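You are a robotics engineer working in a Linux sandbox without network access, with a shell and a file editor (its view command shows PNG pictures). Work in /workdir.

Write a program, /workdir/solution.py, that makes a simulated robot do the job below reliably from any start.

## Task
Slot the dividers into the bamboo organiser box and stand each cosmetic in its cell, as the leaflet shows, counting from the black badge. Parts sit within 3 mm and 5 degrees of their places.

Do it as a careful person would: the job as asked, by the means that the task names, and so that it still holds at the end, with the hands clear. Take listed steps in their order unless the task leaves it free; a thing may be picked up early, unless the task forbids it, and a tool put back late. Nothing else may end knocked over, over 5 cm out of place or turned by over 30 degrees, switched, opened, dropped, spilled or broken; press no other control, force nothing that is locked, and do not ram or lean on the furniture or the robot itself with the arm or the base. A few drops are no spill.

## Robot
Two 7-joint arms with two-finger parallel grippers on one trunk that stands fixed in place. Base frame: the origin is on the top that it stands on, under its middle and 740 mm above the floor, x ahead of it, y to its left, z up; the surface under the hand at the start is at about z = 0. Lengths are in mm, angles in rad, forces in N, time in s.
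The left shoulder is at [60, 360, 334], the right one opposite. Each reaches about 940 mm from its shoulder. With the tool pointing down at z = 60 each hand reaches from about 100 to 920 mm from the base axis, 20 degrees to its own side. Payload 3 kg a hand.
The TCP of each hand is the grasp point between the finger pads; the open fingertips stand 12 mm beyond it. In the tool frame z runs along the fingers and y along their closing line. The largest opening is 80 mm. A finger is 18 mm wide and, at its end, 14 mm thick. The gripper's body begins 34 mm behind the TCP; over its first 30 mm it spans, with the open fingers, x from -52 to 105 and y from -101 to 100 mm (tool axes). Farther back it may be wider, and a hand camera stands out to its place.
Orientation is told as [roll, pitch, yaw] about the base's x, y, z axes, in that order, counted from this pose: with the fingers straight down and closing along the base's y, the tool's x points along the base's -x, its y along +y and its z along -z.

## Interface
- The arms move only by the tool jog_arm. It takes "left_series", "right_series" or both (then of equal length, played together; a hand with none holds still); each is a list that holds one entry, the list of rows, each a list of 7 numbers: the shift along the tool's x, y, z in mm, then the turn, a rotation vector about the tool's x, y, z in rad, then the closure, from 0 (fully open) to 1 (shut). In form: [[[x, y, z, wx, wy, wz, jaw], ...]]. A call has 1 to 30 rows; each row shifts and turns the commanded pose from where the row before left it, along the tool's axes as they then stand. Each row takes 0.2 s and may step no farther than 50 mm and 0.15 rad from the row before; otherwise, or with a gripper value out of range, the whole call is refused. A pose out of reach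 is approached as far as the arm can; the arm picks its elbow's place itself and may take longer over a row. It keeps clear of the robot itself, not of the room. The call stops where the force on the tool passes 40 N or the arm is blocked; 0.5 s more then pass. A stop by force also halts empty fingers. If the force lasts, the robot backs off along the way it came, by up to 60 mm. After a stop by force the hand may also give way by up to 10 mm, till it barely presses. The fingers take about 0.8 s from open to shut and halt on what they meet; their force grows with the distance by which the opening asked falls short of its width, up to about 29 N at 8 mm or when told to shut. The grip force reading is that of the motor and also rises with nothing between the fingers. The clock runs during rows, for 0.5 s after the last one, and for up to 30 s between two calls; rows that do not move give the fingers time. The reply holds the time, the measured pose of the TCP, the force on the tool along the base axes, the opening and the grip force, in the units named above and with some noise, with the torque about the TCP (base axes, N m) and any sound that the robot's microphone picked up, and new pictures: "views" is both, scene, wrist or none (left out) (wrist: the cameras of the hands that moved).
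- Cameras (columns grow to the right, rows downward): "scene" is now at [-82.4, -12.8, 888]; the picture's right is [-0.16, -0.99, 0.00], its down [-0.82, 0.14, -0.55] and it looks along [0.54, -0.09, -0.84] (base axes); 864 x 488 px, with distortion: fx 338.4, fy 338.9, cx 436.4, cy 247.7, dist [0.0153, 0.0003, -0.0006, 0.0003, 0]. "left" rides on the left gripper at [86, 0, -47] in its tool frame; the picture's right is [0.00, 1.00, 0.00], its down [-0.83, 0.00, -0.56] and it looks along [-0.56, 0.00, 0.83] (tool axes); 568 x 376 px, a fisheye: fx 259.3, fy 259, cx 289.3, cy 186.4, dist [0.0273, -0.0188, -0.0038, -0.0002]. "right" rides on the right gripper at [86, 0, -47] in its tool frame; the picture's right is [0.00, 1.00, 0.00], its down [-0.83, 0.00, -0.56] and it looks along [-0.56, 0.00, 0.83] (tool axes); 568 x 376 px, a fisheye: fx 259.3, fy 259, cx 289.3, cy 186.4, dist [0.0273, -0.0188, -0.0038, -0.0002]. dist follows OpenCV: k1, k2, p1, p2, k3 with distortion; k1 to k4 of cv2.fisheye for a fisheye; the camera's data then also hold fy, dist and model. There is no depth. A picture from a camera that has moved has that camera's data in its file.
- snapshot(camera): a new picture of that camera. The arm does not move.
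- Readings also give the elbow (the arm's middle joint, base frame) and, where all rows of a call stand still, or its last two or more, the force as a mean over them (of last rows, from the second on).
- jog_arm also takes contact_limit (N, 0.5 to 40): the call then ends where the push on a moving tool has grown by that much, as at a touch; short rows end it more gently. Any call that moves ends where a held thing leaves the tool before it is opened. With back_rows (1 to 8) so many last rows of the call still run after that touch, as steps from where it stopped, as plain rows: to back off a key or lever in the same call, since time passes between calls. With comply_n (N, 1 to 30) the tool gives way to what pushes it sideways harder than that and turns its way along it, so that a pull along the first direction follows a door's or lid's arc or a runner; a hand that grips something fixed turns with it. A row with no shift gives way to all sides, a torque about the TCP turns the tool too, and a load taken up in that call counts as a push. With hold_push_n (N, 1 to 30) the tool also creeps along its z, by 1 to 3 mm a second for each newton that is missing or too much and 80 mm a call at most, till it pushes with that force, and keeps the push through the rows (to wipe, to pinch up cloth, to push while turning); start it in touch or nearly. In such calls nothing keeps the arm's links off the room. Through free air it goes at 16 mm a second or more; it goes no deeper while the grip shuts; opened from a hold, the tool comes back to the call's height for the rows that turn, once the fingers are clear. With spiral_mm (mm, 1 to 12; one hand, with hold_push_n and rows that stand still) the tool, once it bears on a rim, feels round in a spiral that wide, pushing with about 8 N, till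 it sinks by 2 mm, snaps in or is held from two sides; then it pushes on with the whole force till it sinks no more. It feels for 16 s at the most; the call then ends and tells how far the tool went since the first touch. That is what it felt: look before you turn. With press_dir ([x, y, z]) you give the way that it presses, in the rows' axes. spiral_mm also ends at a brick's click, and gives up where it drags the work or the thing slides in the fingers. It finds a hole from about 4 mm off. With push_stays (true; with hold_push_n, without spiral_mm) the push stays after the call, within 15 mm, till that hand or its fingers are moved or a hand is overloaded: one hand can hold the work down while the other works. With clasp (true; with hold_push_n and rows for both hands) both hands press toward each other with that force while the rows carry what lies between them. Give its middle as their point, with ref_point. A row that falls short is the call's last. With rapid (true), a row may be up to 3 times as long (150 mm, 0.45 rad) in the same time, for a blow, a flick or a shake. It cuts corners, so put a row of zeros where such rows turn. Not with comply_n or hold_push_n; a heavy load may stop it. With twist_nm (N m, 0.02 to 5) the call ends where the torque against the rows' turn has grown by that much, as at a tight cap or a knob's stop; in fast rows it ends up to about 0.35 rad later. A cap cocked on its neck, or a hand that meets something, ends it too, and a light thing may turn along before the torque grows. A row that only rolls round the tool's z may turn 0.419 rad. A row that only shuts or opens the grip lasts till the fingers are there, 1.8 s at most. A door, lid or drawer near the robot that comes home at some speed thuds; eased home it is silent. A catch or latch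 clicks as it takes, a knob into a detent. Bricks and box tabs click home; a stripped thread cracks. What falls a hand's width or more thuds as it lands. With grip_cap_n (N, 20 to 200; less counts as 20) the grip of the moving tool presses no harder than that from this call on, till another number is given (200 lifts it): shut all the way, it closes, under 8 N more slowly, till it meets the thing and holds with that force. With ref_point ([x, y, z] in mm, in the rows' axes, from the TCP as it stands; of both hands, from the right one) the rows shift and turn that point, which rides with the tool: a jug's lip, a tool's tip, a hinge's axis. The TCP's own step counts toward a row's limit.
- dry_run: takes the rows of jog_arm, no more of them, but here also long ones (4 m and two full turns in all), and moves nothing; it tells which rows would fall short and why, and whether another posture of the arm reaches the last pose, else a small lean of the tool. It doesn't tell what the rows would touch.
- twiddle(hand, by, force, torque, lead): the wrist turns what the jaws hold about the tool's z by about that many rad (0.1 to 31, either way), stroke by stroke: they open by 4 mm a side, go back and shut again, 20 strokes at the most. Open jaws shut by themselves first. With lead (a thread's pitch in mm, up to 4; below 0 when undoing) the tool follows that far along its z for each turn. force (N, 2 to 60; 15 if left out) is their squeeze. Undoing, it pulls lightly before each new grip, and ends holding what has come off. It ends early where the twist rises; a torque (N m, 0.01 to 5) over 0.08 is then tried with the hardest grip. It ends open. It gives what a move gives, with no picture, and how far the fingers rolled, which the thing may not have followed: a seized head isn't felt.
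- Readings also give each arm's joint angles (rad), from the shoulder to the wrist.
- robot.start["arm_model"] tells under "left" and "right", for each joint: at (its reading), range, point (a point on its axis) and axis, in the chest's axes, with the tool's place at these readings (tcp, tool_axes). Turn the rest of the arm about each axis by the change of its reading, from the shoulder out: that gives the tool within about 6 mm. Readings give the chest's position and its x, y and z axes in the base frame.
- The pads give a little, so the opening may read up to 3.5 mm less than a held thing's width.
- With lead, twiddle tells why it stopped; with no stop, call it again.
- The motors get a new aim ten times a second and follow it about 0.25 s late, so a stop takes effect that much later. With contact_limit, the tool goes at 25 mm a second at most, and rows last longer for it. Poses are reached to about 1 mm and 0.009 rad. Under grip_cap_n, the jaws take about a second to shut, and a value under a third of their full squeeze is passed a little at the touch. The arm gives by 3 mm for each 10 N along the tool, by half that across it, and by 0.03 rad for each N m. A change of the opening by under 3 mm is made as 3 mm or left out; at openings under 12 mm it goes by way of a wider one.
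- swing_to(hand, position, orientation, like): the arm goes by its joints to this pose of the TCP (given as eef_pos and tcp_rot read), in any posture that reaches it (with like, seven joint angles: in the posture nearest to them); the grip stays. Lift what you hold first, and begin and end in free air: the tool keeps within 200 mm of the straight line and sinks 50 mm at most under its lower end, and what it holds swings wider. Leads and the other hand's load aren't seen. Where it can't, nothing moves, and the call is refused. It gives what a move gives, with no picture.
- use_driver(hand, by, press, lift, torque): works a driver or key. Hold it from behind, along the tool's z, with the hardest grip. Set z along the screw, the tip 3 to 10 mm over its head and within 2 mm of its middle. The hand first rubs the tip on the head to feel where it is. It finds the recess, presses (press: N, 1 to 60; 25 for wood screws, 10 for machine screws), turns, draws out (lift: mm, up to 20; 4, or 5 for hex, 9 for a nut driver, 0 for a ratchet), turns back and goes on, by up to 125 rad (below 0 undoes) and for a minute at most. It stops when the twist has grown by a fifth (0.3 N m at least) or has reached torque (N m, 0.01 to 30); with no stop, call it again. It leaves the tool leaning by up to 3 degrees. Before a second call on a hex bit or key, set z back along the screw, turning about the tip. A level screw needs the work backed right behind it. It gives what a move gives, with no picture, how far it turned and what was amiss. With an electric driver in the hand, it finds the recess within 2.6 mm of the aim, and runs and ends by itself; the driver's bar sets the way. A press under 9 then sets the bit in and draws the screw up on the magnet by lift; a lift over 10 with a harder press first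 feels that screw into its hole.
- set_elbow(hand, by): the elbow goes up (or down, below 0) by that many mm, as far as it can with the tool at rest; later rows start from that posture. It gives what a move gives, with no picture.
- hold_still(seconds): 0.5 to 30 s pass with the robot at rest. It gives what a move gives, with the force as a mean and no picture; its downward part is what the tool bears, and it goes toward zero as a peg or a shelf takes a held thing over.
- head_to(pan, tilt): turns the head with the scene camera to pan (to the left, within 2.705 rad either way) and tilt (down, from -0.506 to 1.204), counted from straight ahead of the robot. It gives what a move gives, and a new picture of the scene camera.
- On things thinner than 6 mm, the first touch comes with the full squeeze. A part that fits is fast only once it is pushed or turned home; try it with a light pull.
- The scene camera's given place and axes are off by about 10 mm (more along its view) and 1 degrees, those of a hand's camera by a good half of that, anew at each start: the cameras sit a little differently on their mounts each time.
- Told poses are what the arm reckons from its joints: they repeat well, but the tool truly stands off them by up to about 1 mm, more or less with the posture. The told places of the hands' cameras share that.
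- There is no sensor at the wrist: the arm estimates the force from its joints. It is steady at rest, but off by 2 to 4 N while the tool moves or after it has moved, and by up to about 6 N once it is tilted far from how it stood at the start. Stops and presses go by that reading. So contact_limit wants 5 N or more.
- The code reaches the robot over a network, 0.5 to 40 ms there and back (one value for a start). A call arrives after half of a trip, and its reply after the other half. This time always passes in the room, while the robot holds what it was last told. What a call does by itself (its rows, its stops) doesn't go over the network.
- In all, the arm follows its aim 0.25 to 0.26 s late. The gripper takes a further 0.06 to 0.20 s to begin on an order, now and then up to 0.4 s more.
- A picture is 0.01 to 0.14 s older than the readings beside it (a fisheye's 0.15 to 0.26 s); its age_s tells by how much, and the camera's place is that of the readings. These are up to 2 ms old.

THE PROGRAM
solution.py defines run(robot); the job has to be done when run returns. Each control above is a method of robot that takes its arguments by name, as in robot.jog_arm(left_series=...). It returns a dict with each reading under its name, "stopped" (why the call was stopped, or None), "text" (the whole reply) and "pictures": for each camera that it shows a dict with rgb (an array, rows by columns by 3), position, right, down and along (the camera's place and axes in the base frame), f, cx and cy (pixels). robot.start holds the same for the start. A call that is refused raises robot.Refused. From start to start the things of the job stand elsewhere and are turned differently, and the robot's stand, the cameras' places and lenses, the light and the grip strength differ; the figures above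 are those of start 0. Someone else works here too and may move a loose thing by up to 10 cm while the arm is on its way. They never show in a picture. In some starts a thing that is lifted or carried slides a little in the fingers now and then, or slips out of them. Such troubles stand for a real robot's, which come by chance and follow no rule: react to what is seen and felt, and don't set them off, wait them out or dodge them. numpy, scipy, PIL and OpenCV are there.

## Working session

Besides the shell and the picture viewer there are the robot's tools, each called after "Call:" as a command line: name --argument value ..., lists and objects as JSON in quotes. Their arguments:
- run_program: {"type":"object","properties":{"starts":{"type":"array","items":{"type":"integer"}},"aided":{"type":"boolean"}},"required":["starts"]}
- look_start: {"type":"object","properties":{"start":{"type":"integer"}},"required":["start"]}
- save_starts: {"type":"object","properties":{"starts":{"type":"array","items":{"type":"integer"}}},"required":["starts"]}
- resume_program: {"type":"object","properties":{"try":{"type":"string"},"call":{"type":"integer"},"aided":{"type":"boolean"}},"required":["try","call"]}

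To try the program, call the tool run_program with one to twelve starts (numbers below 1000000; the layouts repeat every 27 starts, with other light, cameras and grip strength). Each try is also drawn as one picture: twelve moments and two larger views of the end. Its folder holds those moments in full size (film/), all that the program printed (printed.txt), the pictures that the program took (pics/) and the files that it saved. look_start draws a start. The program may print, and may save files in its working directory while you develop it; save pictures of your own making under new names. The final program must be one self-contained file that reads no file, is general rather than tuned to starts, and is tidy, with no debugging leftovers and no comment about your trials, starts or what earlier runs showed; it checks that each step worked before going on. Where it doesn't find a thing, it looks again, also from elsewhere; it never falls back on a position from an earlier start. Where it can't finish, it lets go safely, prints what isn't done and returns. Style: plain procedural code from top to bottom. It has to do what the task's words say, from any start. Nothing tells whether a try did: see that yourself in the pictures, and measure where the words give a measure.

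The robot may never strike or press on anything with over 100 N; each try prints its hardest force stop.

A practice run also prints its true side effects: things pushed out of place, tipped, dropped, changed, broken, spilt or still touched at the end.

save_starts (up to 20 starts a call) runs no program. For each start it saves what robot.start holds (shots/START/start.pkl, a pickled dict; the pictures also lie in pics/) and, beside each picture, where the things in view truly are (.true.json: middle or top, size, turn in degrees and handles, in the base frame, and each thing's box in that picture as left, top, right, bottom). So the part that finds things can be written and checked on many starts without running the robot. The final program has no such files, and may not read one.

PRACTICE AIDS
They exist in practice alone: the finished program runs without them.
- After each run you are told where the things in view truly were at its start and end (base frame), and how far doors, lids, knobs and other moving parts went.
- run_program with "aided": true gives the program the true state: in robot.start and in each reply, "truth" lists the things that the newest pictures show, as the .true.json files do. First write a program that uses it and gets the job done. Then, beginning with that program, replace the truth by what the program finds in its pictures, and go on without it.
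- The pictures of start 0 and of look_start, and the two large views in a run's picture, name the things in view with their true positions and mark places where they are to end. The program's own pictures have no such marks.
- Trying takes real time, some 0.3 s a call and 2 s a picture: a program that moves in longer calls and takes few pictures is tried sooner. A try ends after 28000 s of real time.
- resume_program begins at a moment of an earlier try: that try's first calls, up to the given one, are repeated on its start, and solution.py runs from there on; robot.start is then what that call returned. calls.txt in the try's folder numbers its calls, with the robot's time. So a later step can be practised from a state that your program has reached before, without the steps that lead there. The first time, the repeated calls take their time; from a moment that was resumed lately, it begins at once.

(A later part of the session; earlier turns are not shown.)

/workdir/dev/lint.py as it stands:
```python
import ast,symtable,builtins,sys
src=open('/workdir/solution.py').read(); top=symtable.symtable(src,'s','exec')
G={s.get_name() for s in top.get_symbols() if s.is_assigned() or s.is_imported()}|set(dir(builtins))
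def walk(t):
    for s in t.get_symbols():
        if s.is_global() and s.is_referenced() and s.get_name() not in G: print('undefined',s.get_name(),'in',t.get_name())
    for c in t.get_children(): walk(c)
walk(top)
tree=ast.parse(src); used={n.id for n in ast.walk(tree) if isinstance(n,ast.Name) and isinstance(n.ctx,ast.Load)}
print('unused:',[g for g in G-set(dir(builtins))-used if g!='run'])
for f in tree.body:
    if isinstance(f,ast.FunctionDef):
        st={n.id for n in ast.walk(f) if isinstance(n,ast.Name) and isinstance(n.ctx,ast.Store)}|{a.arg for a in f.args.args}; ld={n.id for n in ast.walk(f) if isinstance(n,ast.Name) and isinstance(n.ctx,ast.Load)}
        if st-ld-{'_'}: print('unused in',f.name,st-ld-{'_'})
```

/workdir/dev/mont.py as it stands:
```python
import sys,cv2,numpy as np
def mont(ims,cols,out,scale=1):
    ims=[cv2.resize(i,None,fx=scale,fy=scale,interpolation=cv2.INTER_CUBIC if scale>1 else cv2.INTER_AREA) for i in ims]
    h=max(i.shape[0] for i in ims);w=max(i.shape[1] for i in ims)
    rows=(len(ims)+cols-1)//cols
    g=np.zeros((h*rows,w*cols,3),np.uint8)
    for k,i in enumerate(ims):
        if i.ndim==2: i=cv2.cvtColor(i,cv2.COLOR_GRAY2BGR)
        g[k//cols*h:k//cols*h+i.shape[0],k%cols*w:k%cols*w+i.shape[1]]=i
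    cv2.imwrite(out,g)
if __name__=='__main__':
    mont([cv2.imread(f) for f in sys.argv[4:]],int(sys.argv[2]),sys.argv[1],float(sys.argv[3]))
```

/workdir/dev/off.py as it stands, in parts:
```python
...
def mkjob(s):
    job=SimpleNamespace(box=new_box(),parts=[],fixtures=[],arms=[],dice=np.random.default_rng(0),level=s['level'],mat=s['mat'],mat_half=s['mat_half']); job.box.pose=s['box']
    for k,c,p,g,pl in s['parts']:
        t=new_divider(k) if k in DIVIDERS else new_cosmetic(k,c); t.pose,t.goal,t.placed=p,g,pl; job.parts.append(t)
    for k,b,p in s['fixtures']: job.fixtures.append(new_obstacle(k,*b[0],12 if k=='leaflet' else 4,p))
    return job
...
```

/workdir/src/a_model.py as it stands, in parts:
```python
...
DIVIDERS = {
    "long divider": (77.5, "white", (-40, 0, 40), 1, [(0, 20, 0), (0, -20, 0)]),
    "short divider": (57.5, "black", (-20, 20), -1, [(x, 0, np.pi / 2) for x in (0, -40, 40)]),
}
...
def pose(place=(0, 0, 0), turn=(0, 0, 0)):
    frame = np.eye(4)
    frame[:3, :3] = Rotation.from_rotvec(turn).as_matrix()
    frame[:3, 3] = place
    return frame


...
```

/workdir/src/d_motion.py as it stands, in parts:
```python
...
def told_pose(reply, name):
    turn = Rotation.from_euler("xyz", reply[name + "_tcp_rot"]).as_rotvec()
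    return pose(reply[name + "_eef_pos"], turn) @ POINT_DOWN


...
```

```bash
cd /workdir && cat > dev/t15.py <<'E'
# final error of each cosmetic (own inspection) in the tool frame at placing, vs truth
exec(open('/workdir/dev/off.py').read())
for d in sorted(sum([glob.glob('/workdir/runs/'+p) for p in sys.argv[1:]],[])):
    o=pickle.load(open(d+'/out.pkl','rb')); job=mkjob(o['job']); tools={}
    for r in o['pics']:
        if r['stack'][-2]=='line_up':
            h=list(r['pictures'])[0]; tool,_,grip=r['job']['arms'][h]
            for i,p in enumerate(r['job']['parts']):
                if p[2] is not None and grip is not None and np.allclose(p[2],tool@grip,atol=.5): tools[i]=h,tool
    out=[]
    for i,p in enumerate(job.parts):
        if p.kind in DIVIDERS or i not in tools or p.pose is None: continue
        e=(p.pose-job.box.pose@p.goal)[:3,3]@tools[i][1][:3,:3]; out.append(f"{tools[i][0][0]}{e[0]:+.1f},{e[1]:+.1f}")
    print(d[-11:],'lvl%+.1f'%(job.level-8),' '.join(out))
E
python3 dev/t15.py '043*' '027*' '035*' '036*'
```

```text
027_start15 lvl+0.1 l+0.6,+0.4 l+0.6,+0.7 l-1.8,+0.1 l+0.4,-0.5 l-0.3,+0.5 l+0.5,+0.4 l-0.0,+0.3 r-0.8,+0.3 l+0.3,+0.8 l-0.3,+0.5
027_start16 lvl-0.6 l+0.3,+0.2 l+0.1,+0.1 r-0.1,+0.6 r-0.4,+0.4 l+0.2,-0.7 l+0.4,+2.0 l+0.2,+0.2 l-1.0,-0.9 l+1.2,-0.6 l+0.8,+0.1
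027_start17 lvl-0.1 l+0.4,+0.5 l-1.6,-0.3 l-1.8,+0.2 l+0.1,-0.3 l-0.2,-0.3 l+1.6,-0.7 l+0.4,-0.8 r-0.4,-0.1 l+1.1,+0.2 l-0.3,-0.6
027_start18 lvl-0.2 l+0.9,+0.4 l+0.7,-0.1 l-0.6,+0.6 l+0.5,-0.1 l-0.1,-1.6 l-0.9,+0.0 l+1.3,-0.2 l+0.4,+0.9 l-0.2,-0.2 l-0.9,-0.3
027_start19 lvl+0.0 l+0.7,+0.6 l-0.3,-0.2 l+0.8,-0.0 l+0.4,+0.7 l-0.4,-0.8 l+0.3,+0.5 l+0.2,+0.6 l-0.5,-0.7 l-0.2,+0.4 l-0.3,+0.2
027_start20 lvl-0.3 l+0.4,+0.0 l-0.5,-1.1 l-0.3,-0.5 l+0.7,+0.5 l-1.2,+0.3 l+0.4,+0.6 l+0.0,-0.5 r+0.2,-0.2 l-0.4,-0.2 l-0.7,-0.3
027_start21 lvl-0.1 l+1.0,+1.3 l+1.0,+1.2 r+0.0,-0.2 l-0.1,-0.6 l+0.0,-0.5 l+0.8,-0.4 l-0.6,+0.6 l-1.0,-1.4 l+1.2,+0.8 l-0.5,+0.3
027_start22 lvl+0.2 l+0.2,+0.8 l-0.3,+0.6 r-0.5,+0.2 l+0.5,-0.2 l-0.6,+0.3 l+0.4,-0.2 l+0.1,-0.3 l-0.5,-0.5 l+0.5,-0.0 l-1.0,-0.3
035_start28 lvl-0.2 r-1.4,-0.9 r-0.7,+0.3 l-0.3,+0.3 r-1.0,+0.5 r+0.1,-0.4 r-0.5,-0.4 r-0.3,-0.4 r-0.1,+0.5 r+0.4,-0.7 l-0.0,+1.0
036_start25 lvl-0.6 l-0.1,+0.3 l-0.8,+0.0 l-0.2,-0.2 l-0.9,-0.1 l-0.4,+0.0 l-0.4,+2.0 l+0.1,+1.1 l-0.6,+0.0 l-0.1,+0.2 l+0.4,+1.1
043_start29 lvl-0.1 l-0.2,+0.6 l-0.4,+0.0 l-0.7,+1.3 l-0.8,+0.7 l-1.3,+1.0 l+0.9,+0.3 l-1.0,-0.5 l-0.0,-1.6 l+1.3,-0.9 l+0.5,+0.2
043_start30 lvl-0.5 l-0.3,+0.6 l+0.1,+1.2 l-0.6,+0.8 l-0.3,+0.2 l-0.8,+0.5 l-0.4,+0.7 l+0.3,+0.2 l+0.2,-0.8 l+0.6,-0.7 l-0.3,-0.5
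043_start34 lvl-0.0 r+0.0,-1.0 l+0.4,+0.6 l+0.1,+0.8 r-0.6,-0.3 r+0.4,+0.2 r-0.3,-0.1 r-0.1,+0.4 r+0.4,-1.4 r-0.0,+0.9 l+0.8,+1.1
```

```bash
cd /workdir && cat > dev/t16.py <<'E'
exec(open('/workdir/dev/off.py').read())
import re
R=[]
for d in sorted(sum([glob.glob('/workdir/runs/'+p) for p in sys.argv[1:]],[])):
    o=pickle.load(open(d+'/out.pkl','rb')); job=mkjob(o['job'])
    mv={}
    for l in open(d+'/moves.txt'):
        a=re.findall(r'\[([-0-9., ]+)\]',l); mv[int(l.split()[0])]=(l.split()[2],told_pose({'x_eef_pos':eval(a[0]),'x_tcp_rot':eval(a[1])},'x'))
    for r,nx in zip(o['pics'],o['pics'][1:]):
        if r['stack'][-2]=='line_up' and nx['stack'][-2]=='put_in':
            h=list(r['pictures'])[0]; tool,_,grip=r['job']['arms'][h]
            i=[i for i,p in enumerate(r['job']['parts']) if p[2] is not None and np.allclose(p[2],tool@grip,atol=.5)][0]; p=job.parts[i]
            if p.kind in DIVIDERS: continue
            seat=nx['job']['box']@p.goal
            ms=[mv[n] for n in range(r['n'],nx['n']) if n in mv and mv[n][0].split('/')[-1] in('lower','let_go','put_in')]
            dev=[((m@grip-seat)[:3,3]@tool[:3,:3])[:2] for _,m in ms[:4]]
            e=((p.pose-job.box.pose@p.goal)[:3,3]@tool[:3,:3])[:2]
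            R.append(np.r_[np.ravel(dev),e])
R=np.array(R); print(len(R),'cols: hover, +6, touch, open, final'); print('std',R.std(0)); print('mean',R.mean(0))
for k in range(4): print(k,[np.corrcoef(R[:,2*k+j],R[:,8+j])[0,1].round(2) for j in (0,1)],(R[:,8:]-R[:,2*k:2*k+2]).std(0))
print(R[np.linalg.norm(R[:,8:],axis=1)>1.6].round(1))
E
python3 dev/t16.py '043*' '027*' '035*' '036*' | sed 's/np.float64//g'
```

```text
136 cols: hover, +6, touch, open, final
std [0.49 0.46 0.34 0.39 0.36 0.45 0.37 0.44 0.64 0.65]
mean [ 0.09 -0.   -0.07  0.03 -0.23  0.1  -0.2   0.08 -0.05  0.09]
0 [(0.18), (0.3)] [0.73 0.67]
1 [(0.42), (0.38)] [0.58 0.62]
2 [(0.44), (0.54)] [0.58 0.56]
3 [(0.43), (0.53)] [0.59 0.56]
[[ 0.5 -0.1  0.4  0.1  0.6  0.2  0.7  0.2 -1.8  0.1]
 [-1.1  1.1 -0.6  1.  -0.7  1.3 -0.7  1.3  0.4  2. ]
 [ 1.1 -0.4 -0.3 -0.  -0.5  0.5 -0.5  0.5 -1.8  0.2]
 [-0.7  0.1 -0.4 -0.  -0.5  0.1 -0.5  0.1 -1.6 -0.3]
 [ 0.7 -0.1  0.2 -0.2  0.  -0.3  0.  -0.3  1.6 -0.7]
 [ 0.3  0.5 -0.1  0.4 -0.7  0.3  0.4  0.1 -0.1 -1.6]
 [-0.2  1.  -0.1  1.1 -0.2  1.2 -0.2  1.2  1.   1.3]
 [-0.3  0.4  0.2  0.3  0.   0.6  0.   0.6  1.   1.2]
 [-0.   0.2 -0.   0.2 -0.1 -0.  -0.1 -0.  -1.  -1.4]
 [-0.4 -1.  -1.  -0.8 -0.6 -1.1 -0.5 -1.  -1.4 -0.9]
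 [ 0.3 -0.1 -0.3  0.1 -0.5  0.  -0.4 -0.  -0.4  2. ]
 [-0.2  1.  -0.7  0.6 -0.9  1.3 -0.8  1.2 -1.3  1. ]
 [-0.2 -0.1  0.   0.2  0.1 -0.2  0.1 -0.2  1.3 -0.9]]
```

```bash
cd /workdir && ls && ls src dev && cat dev/build.sh && wc -l src/* && dev/build.sh final && wc -l solution.py
```

```text
dev
pics
runs
shots
solution.py
src
start0
dev:
acc.py
build.sh
cal.pkl
cal0.py
col.pkl
col.py
ed.py
inject.py
j3.py
judge.py
lg.sh
lib0.py
lib1.py
lint.py
m.png
m2.png
mk.py
mont.py
odd.sh
off.py
over.py
over0.png
over1.png
over2.png
peek.py
show.py
stress.py
stress2.py
sum.sh
t.py
t10.py
t11.py
t12.py
t13.py
t14.py
t15.py
t16.py
t2.py
t3.py
t4.py
t5.py
t6.py
t7.py
t8.py
t9.py
trace.txt
v0.py
x1.py
x2.py

src:
a_model.py
b_vision.py
c_search.py
d_motion.py
e_setup.py
f_watch.py
g_handle.py
h_rescue.py
y_run.py
z_dev.py
#!/bin/bash
# build.sh [final | extra dev files]
cd /workdir
if [ "$1" = final ]; then cat src/[a-y]_*.py > solution.py
else ( cat src/[a-y]_*.py; echo; echo "TRACE = '''$(cat dev/trace.txt)'''.split()"; cat src/z_dev.py "$@" ) > solution.py; fi
python3 dev/lint.py && wc -l solution.py
  239 src/a_model.py
  220 src/b_vision.py
  185 src/c_search.py
  234 src/d_motion.py
  204 src/e_setup.py
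  130 src/f_watch.py
  261 src/g_handle.py
  135 src/h_rescue.py
  121 src/y_run.py
   76 src/z_dev.py
 1805 total
unused: []
1729 solution.py
1729 solution.py
```

```bash
cd /workdir && cat src/a_model.py src/b_vision.py
```

```text
"""Slots the dividers into the bamboo organiser and stands each cosmetic in its cell.

The hand cameras are calibrated on the rim of the empty box, the plan is read from the leaflet
and the parts are found by fitting their shapes to pictures. Lengths are in mm, angles in rad,
and a pose is a 4 x 4 matrix. `job` holds all that is known of the robot and the table.
"""
import contextlib
import itertools
from types import SimpleNamespace

import cv2
import numpy as np
from scipy import ndimage, optimize
from scipy.spatial import KDTree
from scipy.spatial.transform import Rotation

UP = np.array([0.0, 0.0, 1.0])
POINT_DOWN = np.diag([-1.0, 1.0, -1.0, 1.0])

# The box has its origin in the middle of its rim and its badge on the -y wall.
BOX_HEIGHT = 42.0
BOX_DEPTH = 36.0
BOX_OUTER = (84.0, 64.0)
BOX_INNER = (78.0, 58.0)
CELLS = [(x, y) for y in (40, 0, -40) for x in (-60, -20, 20, 60)]
STEPS = ("long divider", "short divider", "varnish", "lipstick", "balm")

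# Dividers: half length, colour, notches along the length, the edge they open to, slots (x, y, yaw).
DIVIDERS = {
    "long divider": (77.5, "white", (-40, 0, 40), 1, [(0, 20, 0), (0, -20, 0)]),
    "short divider": (57.5, "black", (-20, 20), -1, [(x, 0, np.pi / 2) for x in (0, -40, 40)]),
}
KIT = [(kind, colour) for kind, colours in (("varnish", "red teal purple yellow"), ("lipstick", "pink red orange"),
                                            ("balm", "green blue yellow")) for colour in colours.split()]
# Cosmetics: the profile from foot to top as (radius, height, colour of the stretch up to there).
PROFILES = {
    "varnish": [(0, 0, None), (13.6, 0, "own"), (14.9, 29, "own"), (8.2, 38, "own"),
                (8.2, 74, "black"), (0, 74, "black")],
    "lipstick": [(0, 0, None), (10.6, 0, "own"), (12.2, 26, "own"), (11.6, 32.3, "gold"),
                 (11.5, 76, "own"), (0, 76, "own")],
    "balm": [(0, 0, None), (14.7, 0, "white"), (14.7, 30, "white"), (14.1, 30.5, "white"),
             (14.1, 59.5, "own"), (11.5, 62, "own"), (0, 62, "own")],
}
# Ranges of hue (degrees) and saturation, in a picture that is balanced on the mat.
HUES = {"pink": (-45, 0, 0.3, 0.6), "red": (-14, 12, 0.53, 1), "orange": (11, 34, 0.53, 1),
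        "yellow": (30, 70, 0.4, 1), "green": (85, 145, 0.25, 1), "teal": (150, 203, 0.2, 1),
        "blue": (205, 257, 0.25, 1), "purple": (255, 314, 0.33, 1), "gold": (8, 60, 0.3, 1)}
# Colour labels are bits, so that a pixel of doubtful colour can carry two.
LABELS = {name: 1 << i for i, name in enumerate(["mat", "white", "black", "glare", *HUES])}
MAT_COLOUR = np.array([1.112, 0.890, 1.0])


# The hand camera's place in the tool frame, and its line of sight clear of the fingers.
EYE = np.array([86.0, 0.0, -47.0])
SIGHT = np.array([-0.37, 0.0, 0.93])
REST_POSTURE = [-0.7, -0.5, 0.0, 2.5, 0.0, 1.1, -0.7]

# How freely a fit may shift along and turn about three axes.
FIXED = (0.5, 0.5, 0.01, 1e-4, 1e-4, 0.003)
ON_TABLE = (30, 30, 0.01, 1e-4, 1e-4, 0.3)
IN_SLOT = (0.5, 0.5, 3, 0.01, 0.03, 0.003)
SWIVELLING = (3, 2, 6, 0.01, 0.2, 0.01)
SLIDING = (0.1, 1.0, 4, 0.01, 0.001, 0.01)
SETTLING = (1, 0.5, 0.5, 0.005, 0.005, 0.005)
ANY_WAY = (10, 10, 10, 0.4, 0.4, 0.4)
# Confidence in a fit: enough to go by, and enough to look no further.
LIKELY, SURE = 0.25, 0.42
MOST_TRIES = 10


# ---------------------------------------------------------------- geometry

def pose(place=(0, 0, 0), turn=(0, 0, 0)):
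    frame = np.eye(4)
    frame[:3, :3] = Rotation.from_rotvec(turn).as_matrix()
    frame[:3, 3] = place
    return frame


def tool_pose(place, yaw, pitch=0.0, roll=0.0):
    return pose(place, (0, 0, yaw)) @ pose(turn=(roll, pitch, 0)) @ POINT_DOWN


def out_of(frame, points):
    return np.asarray(points) @ frame[:3, :3].T + frame[:3, 3]


def into(frame, points):
    return (points - frame[:3, 3]) @ frame[:3, :3]


def between(first, second):
    """The second pose as seen from the first."""
    return np.linalg.solve(first, second)


def unit(vectors):
    return vectors / (np.linalg.norm(vectors, axis=-1, keepdims=True) + 1e-9)


def turn_of(frame):
    return Rotation.from_matrix(frame[:3, :3]).as_rotvec()


def yaw_of(frame):
    return np.arctan2(frame[1, 0], frame[0, 0])


def tilt_of(frame):
    return np.arccos(np.clip(frame[2, 2], -1, 1))


def wrapped(angle):
    return (angle + np.pi) % (2 * np.pi) - np.pi


def spaced(low, high, step):
    return np.linspace(low, high, int(np.ceil(abs(high - low) / step)) + 1)


def lattice(xs, ys, zs):
    return np.stack(np.meshgrid(xs, ys, zs, indexing="ij"), -1).astype(float)


def block_points(low, high, step):
    return lattice(*[spaced(a, b, step) for a, b in zip(low, high)]).reshape(-1, 3)


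# ---------------------------------------------------------------- shapes

def new_thing(kind, colour, blocks, skin, edges, sides=(), seams=(), **more):
    """A thing's shape in its own frame.

    blocks: corner pairs that enclose it. skin: rows of point, normal and label. edges: rows of
    point, the normals of the two faces that meet there and label. sides: rows of height, radius
    and label along a round wall. seams: rows of point and the label above it where colours meet.
    """
    return SimpleNamespace(
        kind=kind, colour=colour, blocks=np.array(blocks, float), skin=np.array(skin, float),
        edges=np.array(edges, float), sides=np.array(sides, float).reshape(-1, 3),
        seams=np.array(seams, float).reshape(-1, 4),
        pose=None, last_seen=None, goal=None, placed=False, tries=0, doubted=0, **more)


def new_obstacle(kind, low, high, step, frame):
    thing = new_thing(kind, None, [(low, high)], block_points(low, high, step), [])
    thing.pose = frame
    return thing


def new_box():
    (a, b), (c, d) = BOX_OUTER, BOX_INNER
    walls = [((x0, y0, -BOX_HEIGHT), (x1, y1, 0)) for x0, x1, y0, y1 in
             ((-a, a, -b, -d), (-a, a, d, b), (-a, -c, -d, d), (c, a, -d, d))]
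    edges = []
    for (half_x, half_y), facing in ((BOX_OUTER, 1), (BOX_INNER, -1)):
        for side in (-1, 1):
            edges += [(x, side * half_y, 0, 0, side * facing, 0, *UP, 0)
                      for x in spaced(4 - half_x, half_x - 4, 3)]
            edges += [(side * half_x, y, 0, side * facing, 0, 0, *UP, 0)
                      for y in spaced(4 - half_y, half_y - 4, 3)]
    skin = np.vstack([block_points(*wall, 6) for wall in walls])
    return new_thing("box", "bamboo", walls, skin, edges)


def new_divider(kind):
    half, colour, notches, notch_side, _ = DIVIDERS[kind]
    label = LABELS[colour]
    skin, edges = [], []
    for x in spaced(3 - half, half - 3, 5):
        whole = min(abs(x - notch) for notch in notches) > 5
        for side in (-1, 1):
            if whole or side != notch_side:
                skin.append((x, 0, 18 * side, 0, 0, side, label))
                for face in (-1, 1):
                    skin += [(x, 2 * face, z * side, 0, face, 0, label) for z in (4, 13)]
                    edges.append((x, 2 * face, 18 * side, 0, face, 0, 0, 0, side, label))
    for end, side in itertools.product((-1, 1), repeat=2):
        skin += [(end * half, 0, z * side, end, 0, 0, label) for z in (4, 10, 16)]
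        edges += [(end * half, 2 * side, z, end, 0, 0, 0, side, 0, label) for z in spaced(-15, 15, 3)]
        for y in spaced(-1, 1, 0.4):
            edges += [(end * half, y, 16.5 * side, end, 0, 0, end, 0, side, label),
                      (end * (half - 1.5), y, 18 * side, end, 0, side, 0, 0, side, label)]
    return new_thing(kind, colour, [((-half, -2, -18), (half, 2, 18))], skin, edges,
                     height=36.0, half=half, neck=4.0)


def new_cosmetic(kind, colour):
    profile = PROFILES[kind]
    height = profile[-1][1]
    corners = np.array([(radius, z - height / 2) for radius, z, _ in profile])
    normals = unit(np.diff(corners, axis=0))[:, ::-1] * (1, -1)
    spokes = [np.array([[np.cos(a), 0], [np.sin(a), 0], [0, 1]]) for a in np.arange(20) * np.pi / 10]
    blocks, skin, edges, sides, seams = [], [], [], [], []
    for i, (low, high, normal) in enumerate(zip(corners, corners[1:], normals)):
        label = LABELS[profile[i + 1][2].replace("own", colour)]
        count = int(np.ceil(np.linalg.norm(high - low) / 6))
        for share in (np.arange(count) + 0.5) / count:
            skin += [(*spoke @ (low + share * (high - low)), *spoke @ normal, label) for spoke in spokes]
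        if high[1] > low[1]:
            radius = (low[0] + high[0]) / 2
            blocks.append(((-radius, -radius, low[1]), (radius, radius, high[1])))
        if normal[0] > 0.99:
            sides += [(z, np.interp(z, corners[:, 1], corners[:, 0]), label)
                      for z in spaced(low[1] + 2, high[1] - 2, 3)]
        if i and normals[i - 1] @ (high - low) < 0:
            edges += [(*spoke @ low, *spoke @ normals[i - 1], *spoke @ normal, label) for spoke in spokes]
        if i and profile[i][2] != profile[i + 1][2]:
            seams += [(*spoke @ low, label) for spoke in spokes]
    return new_thing(kind, colour, blocks, skin, edges, sides, seams,
                     height=float(height), half=corners[:, 0].max(), neck=2 * sides[-1][1])


def hand_blocks(gap):
    """The gripper with its camera and wrist, in the tool frame."""
    blocks = [((-20, -101, -55), (20, 101, -34)), ((-25, -101, -75), (25, 101, -55)),
              ((-31, -101, -105), (31, 101, -75)), ((-52, -18, -92), (-25, 18, -42)),
              ((74, -14, -85), (108, 14, -41)), ((25, -8, -100), (80, 8, -64)),
              ((-52, -52, -280), (52, 52, -105))]
    for thick, low, high in ((14, -8, 12), (17, -13, -8), (21, -19, -13), (26, -34, -19)):
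        blocks += [((-9.5, gap / 2, low), (9.5, gap / 2 + thick, high)),
                   ((-9.5, -gap / 2 - thick, low), (9.5, -gap / 2, high))]
    return np.array(blocks, float)


def hand_skin(gap):
    return np.vstack([block_points(low, high, max(8, min(high - low) / 4)) for low, high in hand_blocks(gap)])


def name_of(thing):
    return f"{thing.colour} {thing.kind}"


def others(job, *left_out):
    """All things whose place is known, but for the given ones."""
    return [thing for thing in (job.box, *job.parts, *job.fixtures, *(arm.hand for arm in job.arms))
            if thing.pose is not None and not any(thing is other for other in left_out)]


# ---------------------------------------------------------------- pictures

def hue_and_saturation(image):
    hsv = cv2.cvtColor(image.astype(np.float32), cv2.COLOR_RGB2HSV)
    return (hsv[..., 0] + 46) % 360 - 46, hsv[..., 1]


def mat_coloured(rgb):
    red, green, blue = np.moveaxis(rgb / (rgb.mean(-1, keepdims=True) + 1), -1, 0)
    magenta = (red + blue) / 2 - green
    return ((magenta > 0.09) & (magenta < 0.25) & (red - blue > -0.15) & (red - blue < 0.45)
            & (rgb.mean(-1) > 45))


def label_pixels(image):
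    hue, saturation = hue_and_saturation(image)
    value = image.max(-1)
    magenta = (image[..., 0] + image[..., 2] - 2 * image[..., 1]) / (2 * image.mean(-1) + 1e-3)
    dark = value < np.clip(0.72 * cv2.blur(value, (41, 41)), 0.48, 0.7)
    masks = {"mat": (magenta > 0.09) & (saturation < 0.36),
             "white": (magenta < 0.1) & (saturation < 0.33) & (value > 0.45),
             "black": (dark | ((value < 0.85) & (magenta < 0.09))) & (saturation < 0.4),
             "glare": (magenta < 0.09) & (saturation < 0.25) & (value < 1.25)}
    for colour, (low, high, least, most) in HUES.items():
        masks[colour] = ((hue >= low) & (hue < high) & (saturation > least) & (saturation <= most)
                         & (saturation * value > 0.13))
    return sum(LABELS[name] * mask for name, mask in masks.items()).astype(np.uint16)


def new_view(picture, camera):
    """Balances a picture on the mat's colour and labels its pixels."""
    raw = cv2.GaussianBlur(picture["rgb"].astype(np.float32), (0, 0), 0.6)
    smooth = cv2.GaussianBlur(raw, (0, 0), 0.8)
    mat = smooth[mat_coloured(smooth) & (smooth.max(-1) < 245)]
    if len(mat) > 2500:
        camera.gain = (MAT_COLOUR / np.median(mat, axis=0)).astype(np.float32)
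    axes = np.stack([picture["right"], picture["down"], picture["along"]], 1)
    view = SimpleNamespace(
        camera=camera, told=pose(picture["position"], Rotation.from_matrix(axes).as_rotvec()),
        focal=np.array([picture["f"], picture.get("fy", picture["f"])]),
        centre=np.array([picture["cx"], picture["cy"]]), dist=picture.get("dist", [0] * 4),
        fisheye=picture.get("model") == "fisheye", gain=camera.gain,
        image=raw * camera.gain, labels=label_pixels(smooth * camera.gain))
    view.pose = view.told @ camera.mount
    view.valid = np.pad(np.ones(np.subtract(raw.shape[:2], 4), bool), 2)
    if view.fisheye:
        rows, columns = np.indices(view.valid.shape)
        view.valid &= np.hypot(columns - view.centre[0], rows - view.centre[1]) < 1.03 * view.focal[0]
        fingertip = project(view, out_of(view.told, (0, 30, 92)))
        view.valid &= rows < fingertip[1] - 8
    return view


def project(view, points):
    local = into(view.pose, points)
    radius = np.hypot(local[..., 0], local[..., 1]) + 1e-9
    if view.fisheye:
        spread, terms = np.arctan2(radius, local[..., 2]), view.dist[:4]
    else:
        spread, terms = np.minimum(radius / np.maximum(local[..., 2], 1), 3), view.dist[:2]
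    scale = spread * np.polyval([*terms[::-1], 1], np.minimum(spread ** 2, 2.5)) / radius
    return view.centre + view.focal * local[..., :2] * scale[..., None]


def labels_at(view, points):
    """The labels of the pixels that show these points, and which of the points are in view."""
    rows, columns = view.labels.shape
    pixels = np.clip(np.rint(project(view, points)), 0, (columns - 1, rows - 1)).astype(int)
    return view.labels[pixels[..., 1], pixels[..., 0]], view.valid[pixels[..., 1], pixels[..., 0]]


def colours_at(view, points):
    """The colours seen at a two-dimensional array of points."""
    return cv2.remap(view.image, project(view, points).astype(np.float32), None, cv2.INTER_CUBIC)


def in_sight(job, view, points, thing=None):
    """Which points are in the picture and not hidden by any known thing but the given one."""
    visible = labels_at(view, points)[1]
    for other in others(job, thing, view.camera.hand):
        if not visible.any():
            break
        start = into(other.pose, points)[:, None, None]
        ray = into(other.pose, view.pose[:3, 3]) - start + 1e-9
        hits = (other.blocks - start) / ray
        enter, leave = hits.min(2).max(-1), hits.max(2).min(-1)
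        visible &= ~((enter < leave) & (leave > 0.01) & (enter < 1)).any(1)
    return visible


# ---------------------------------------------------------------- fitting shapes to pictures

def outline(job, view, thing, frame, creases=False):
    """Visible points of a thing's outline, the outward directions across it, and their labels."""
    eye = into(frame, view.pose[:3, 3])
    points, first, second, labels = np.split(thing.edges, (3, 6, 9), axis=1)
    across = unit(np.cross(np.cross(first, second), eye - points))
    if thing is job.box:
        across *= np.sign((across * first).sum(1))[:, None]
        rows = np.hstack([points, across, labels])
    else:
        across *= np.sign((across * (first + second)).sum(1))[:, None]
        faces_seen = sum((normal * (eye - points)).sum(1) > 0 for normal in (first, second))
        rows = np.hstack([points, across, labels])[(faces_seen == 1) | (creases & (faces_seen == 2))]
    heights, radii, labels = thing.sides[thing.sides[:, 1] < 0.8 * np.hypot(*eye[:2])].T
    for side in (-1, 1):
        angle = np.arctan2(eye[1], eye[0]) + side * np.arccos(radii / (np.hypot(*eye[:2]) + 1e-9))
        cos, sin = np.cos(angle), np.sin(angle)
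        rows = np.vstack([rows, np.stack([radii * cos, radii * sin, heights, cos, sin, 0 * cos, labels], 1)])
    points, labels = np.split(thing.seams, [3], axis=1)
    rays, normals = unit(eye - points), unit(points * (1, 1, 0))
    seams = np.hstack([points, unit(np.cross(np.cross(UP, normals), rays)), labels])
    rows = np.vstack([rows, seams[(rays * normals).sum(1) > 0.25]])
    rows = rows[in_sight(job, view, out_of(frame, rows[:, :3]), thing)]
    return out_of(frame, rows[:, :3]), rows[:, 3:6] @ frame[:3, :3].T, rows[:, 6].astype(int)


def match_edges(job, view, thing, frame, reach):
    """Looks up to `reach` pixels across the outline for the true edges.

    Gives the points that found one, the directions across (scaled to pixels per mm), the offsets
    in pixels and the number of points that were tried.
    """
    points, across, labels = outline(job, view, thing, frame, reach <= 2 and thing.kind in DIVIDERS)
    if not len(points):
        return points, across, labels, 0
    pixel = np.maximum(np.linalg.norm(points - view.pose[:3, 3], axis=1, keepdims=True), 160) / view.focal[0]
    step = max(0.25, reach / 16)
    offsets = np.arange(-reach - 4 * step, reach + 4.5 * step, step)
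    line = points[:, None] + offsets[:, None] * (across * pixel)[:, None]
    colours = colours_at(view, line)
    drop = colours[:, :-8] - colours[:, 8:]
    strength = np.linalg.norm(drop, axis=-1)
    if reach > 2 and thing is job.box:
        strength = drop[..., 1] - drop[..., 2]
    elif reach > 2:
        own = ndimage.uniform_filter1d(1.0 * (labels_at(view, line)[0] & labels[:, None] > 0), 7)
        strength = np.minimum(strength, 0.4) * (0.15 + own[:, :-8] - own[:, 8:])
    strength = ndimage.gaussian_filter1d(strength * (1 - 0.15 * (offsets[4:-4] / reach) ** 2), 1)
    best = np.clip(strength.argmax(1), 1, strength.shape[1] - 2)
    before, peak, after = (strength[np.arange(len(best)), best + k] for k in (-1, 0, 1))
    found = (peak > 0.05) & (peak > before) & (peak >= after)
    offset = offsets[best + 4] + step * (after - before) / np.maximum(4 * peak - 2 * (before + after), 1e-6)
    return points[found], (across / pixel)[found], offset[found], len(points)


def solve_robustly(slopes, offsets, scale, drift, spread):
    """The step that explains most offsets, while drift plus step stays within about `spread`."""
    step = np.zeros(len(spread))
    stiffness = 1 / np.square(spread)
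    for loosening in (4, 3, 2, 1, 1, 1):
        weighted = slopes.T / ((scale * loosening) ** 2 + (offsets - slopes @ step) ** 2) / 4
        step = np.linalg.solve(weighted @ slopes + np.diag(stiffness), weighted @ offsets - stiffness * drift)
    return step


def shifted(frame, step):
    """A pose moved by a shift and a turn about its own origin, both in base axes."""
    return pose(frame[:3, 3] + step[:3], step[3:6]) @ pose(-frame[:3, 3]) @ frame


def fit(job, views, thing, frame, spread, reaches=(10, 6, 4, 2, 2), axes=np.eye(3)):
    """Moves a pose onto the edges in the pictures. `spread` tells how freely it may shift along
    and turn about each of `axes`. Gives the pose and the share of the outline that matches."""
    drift, match = np.zeros(6), 0.0
    for reach in reaches:
        *found, tried = zip(*[match_edges(job, view, thing, frame, reach) for view in views])
        points, across, offsets = map(np.concatenate, found)
        if len(points) < 8:
            return frame, 0.0
        slopes = np.hstack([across @ axes, np.cross(points - frame[:3, 3], across) @ axes])
        step = solve_robustly(slopes, offsets, reach / 5, drift, spread)
        frame = shifted(frame, np.r_[axes @ step[:3], axes @ step[3:]])
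        drift += step
        match = np.sum(np.abs(offsets - slopes @ step) < 1.2) / sum(tried)
    return frame, match


def fit_mount(job, views, camera):
    """Fits the camera's seat on its hand together with the pose of the box."""
    spread = (100, 100, 100, 1e-4, 1e-4, 1, 6, 6, 6, 0.012, 0.012, 0.012)
    box = job.box
    for reach in (20, 20, 14, 10, 6, 4, 3, 2, 2, 2):
        slopes, offsets = [], []
        for view in views:
            points, across, offset, _ = match_edges(job, view, box, box.pose, reach)
            eye, axes = view.pose[:3, 3], view.pose[:3, :3]
            slopes.append(np.hstack([across, np.cross(points - box.pose[:3, 3], across),
                                     -across @ axes, -np.cross(points - eye, across) @ axes]))
            offsets.append(offset)
        drift = np.r_[np.zeros(6), camera.mount[:3, 3], turn_of(camera.mount)]
        step = solve_robustly(np.vstack(slopes), np.concatenate(offsets), reach / 5, drift, spread)
        box.pose = shifted(box.pose, step[:6] * (1, 1, 1, 0, 0, 1))
        camera.mount = camera.mount @ pose(step[6:9], step[9:])
        for view in views:
            view.pose = view.told @ camera.mount


def likeness(job, views, thing, frame):
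    """How well the colours in and round the outline agree with the thing being at this pose,
    from 0 to 1, or None where too little of it would be seen."""
    points, normals = out_of(frame, thing.skin[:, :3]), thing.skin[:, 3:6] @ frame[:3, :3].T
    wanted, agreeing, spilling = [], [], []
    for view in views:
        facing = (normals * unit(view.pose[:3, 3] - points)).sum(1) > 0.25
        facing[facing] = in_sight(job, view, points[facing], thing)
        labels = thing.skin[facing, 6].astype(int)
        wanted += list(labels)
        labels[(labels == LABELS["black"]) & (normals[facing, 2] > 0.8)] |= LABELS["glare"]
        agreeing += list(labels_at(view, points[facing])[0] & labels > 0)
        rim, across, labels = outline(job, view, thing, frame)
        spilling += list(labels_at(view, rim + 4 * across)[0] & labels > 0)
    wanted, agreeing = np.array(wanted), np.array(agreeing)
    if np.sum(wanted == LABELS[thing.colour]) < 12 or len(spilling) < 12:
        return None
    labels, counts = np.unique(wanted, return_counts=True)
    shares = [max(agreeing[wanted == label].mean(), 0.05) for label in labels]
    return np.exp(np.average(np.log(shares), weights=np.sqrt(counts))) * (1 - np.mean(spilling))
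```

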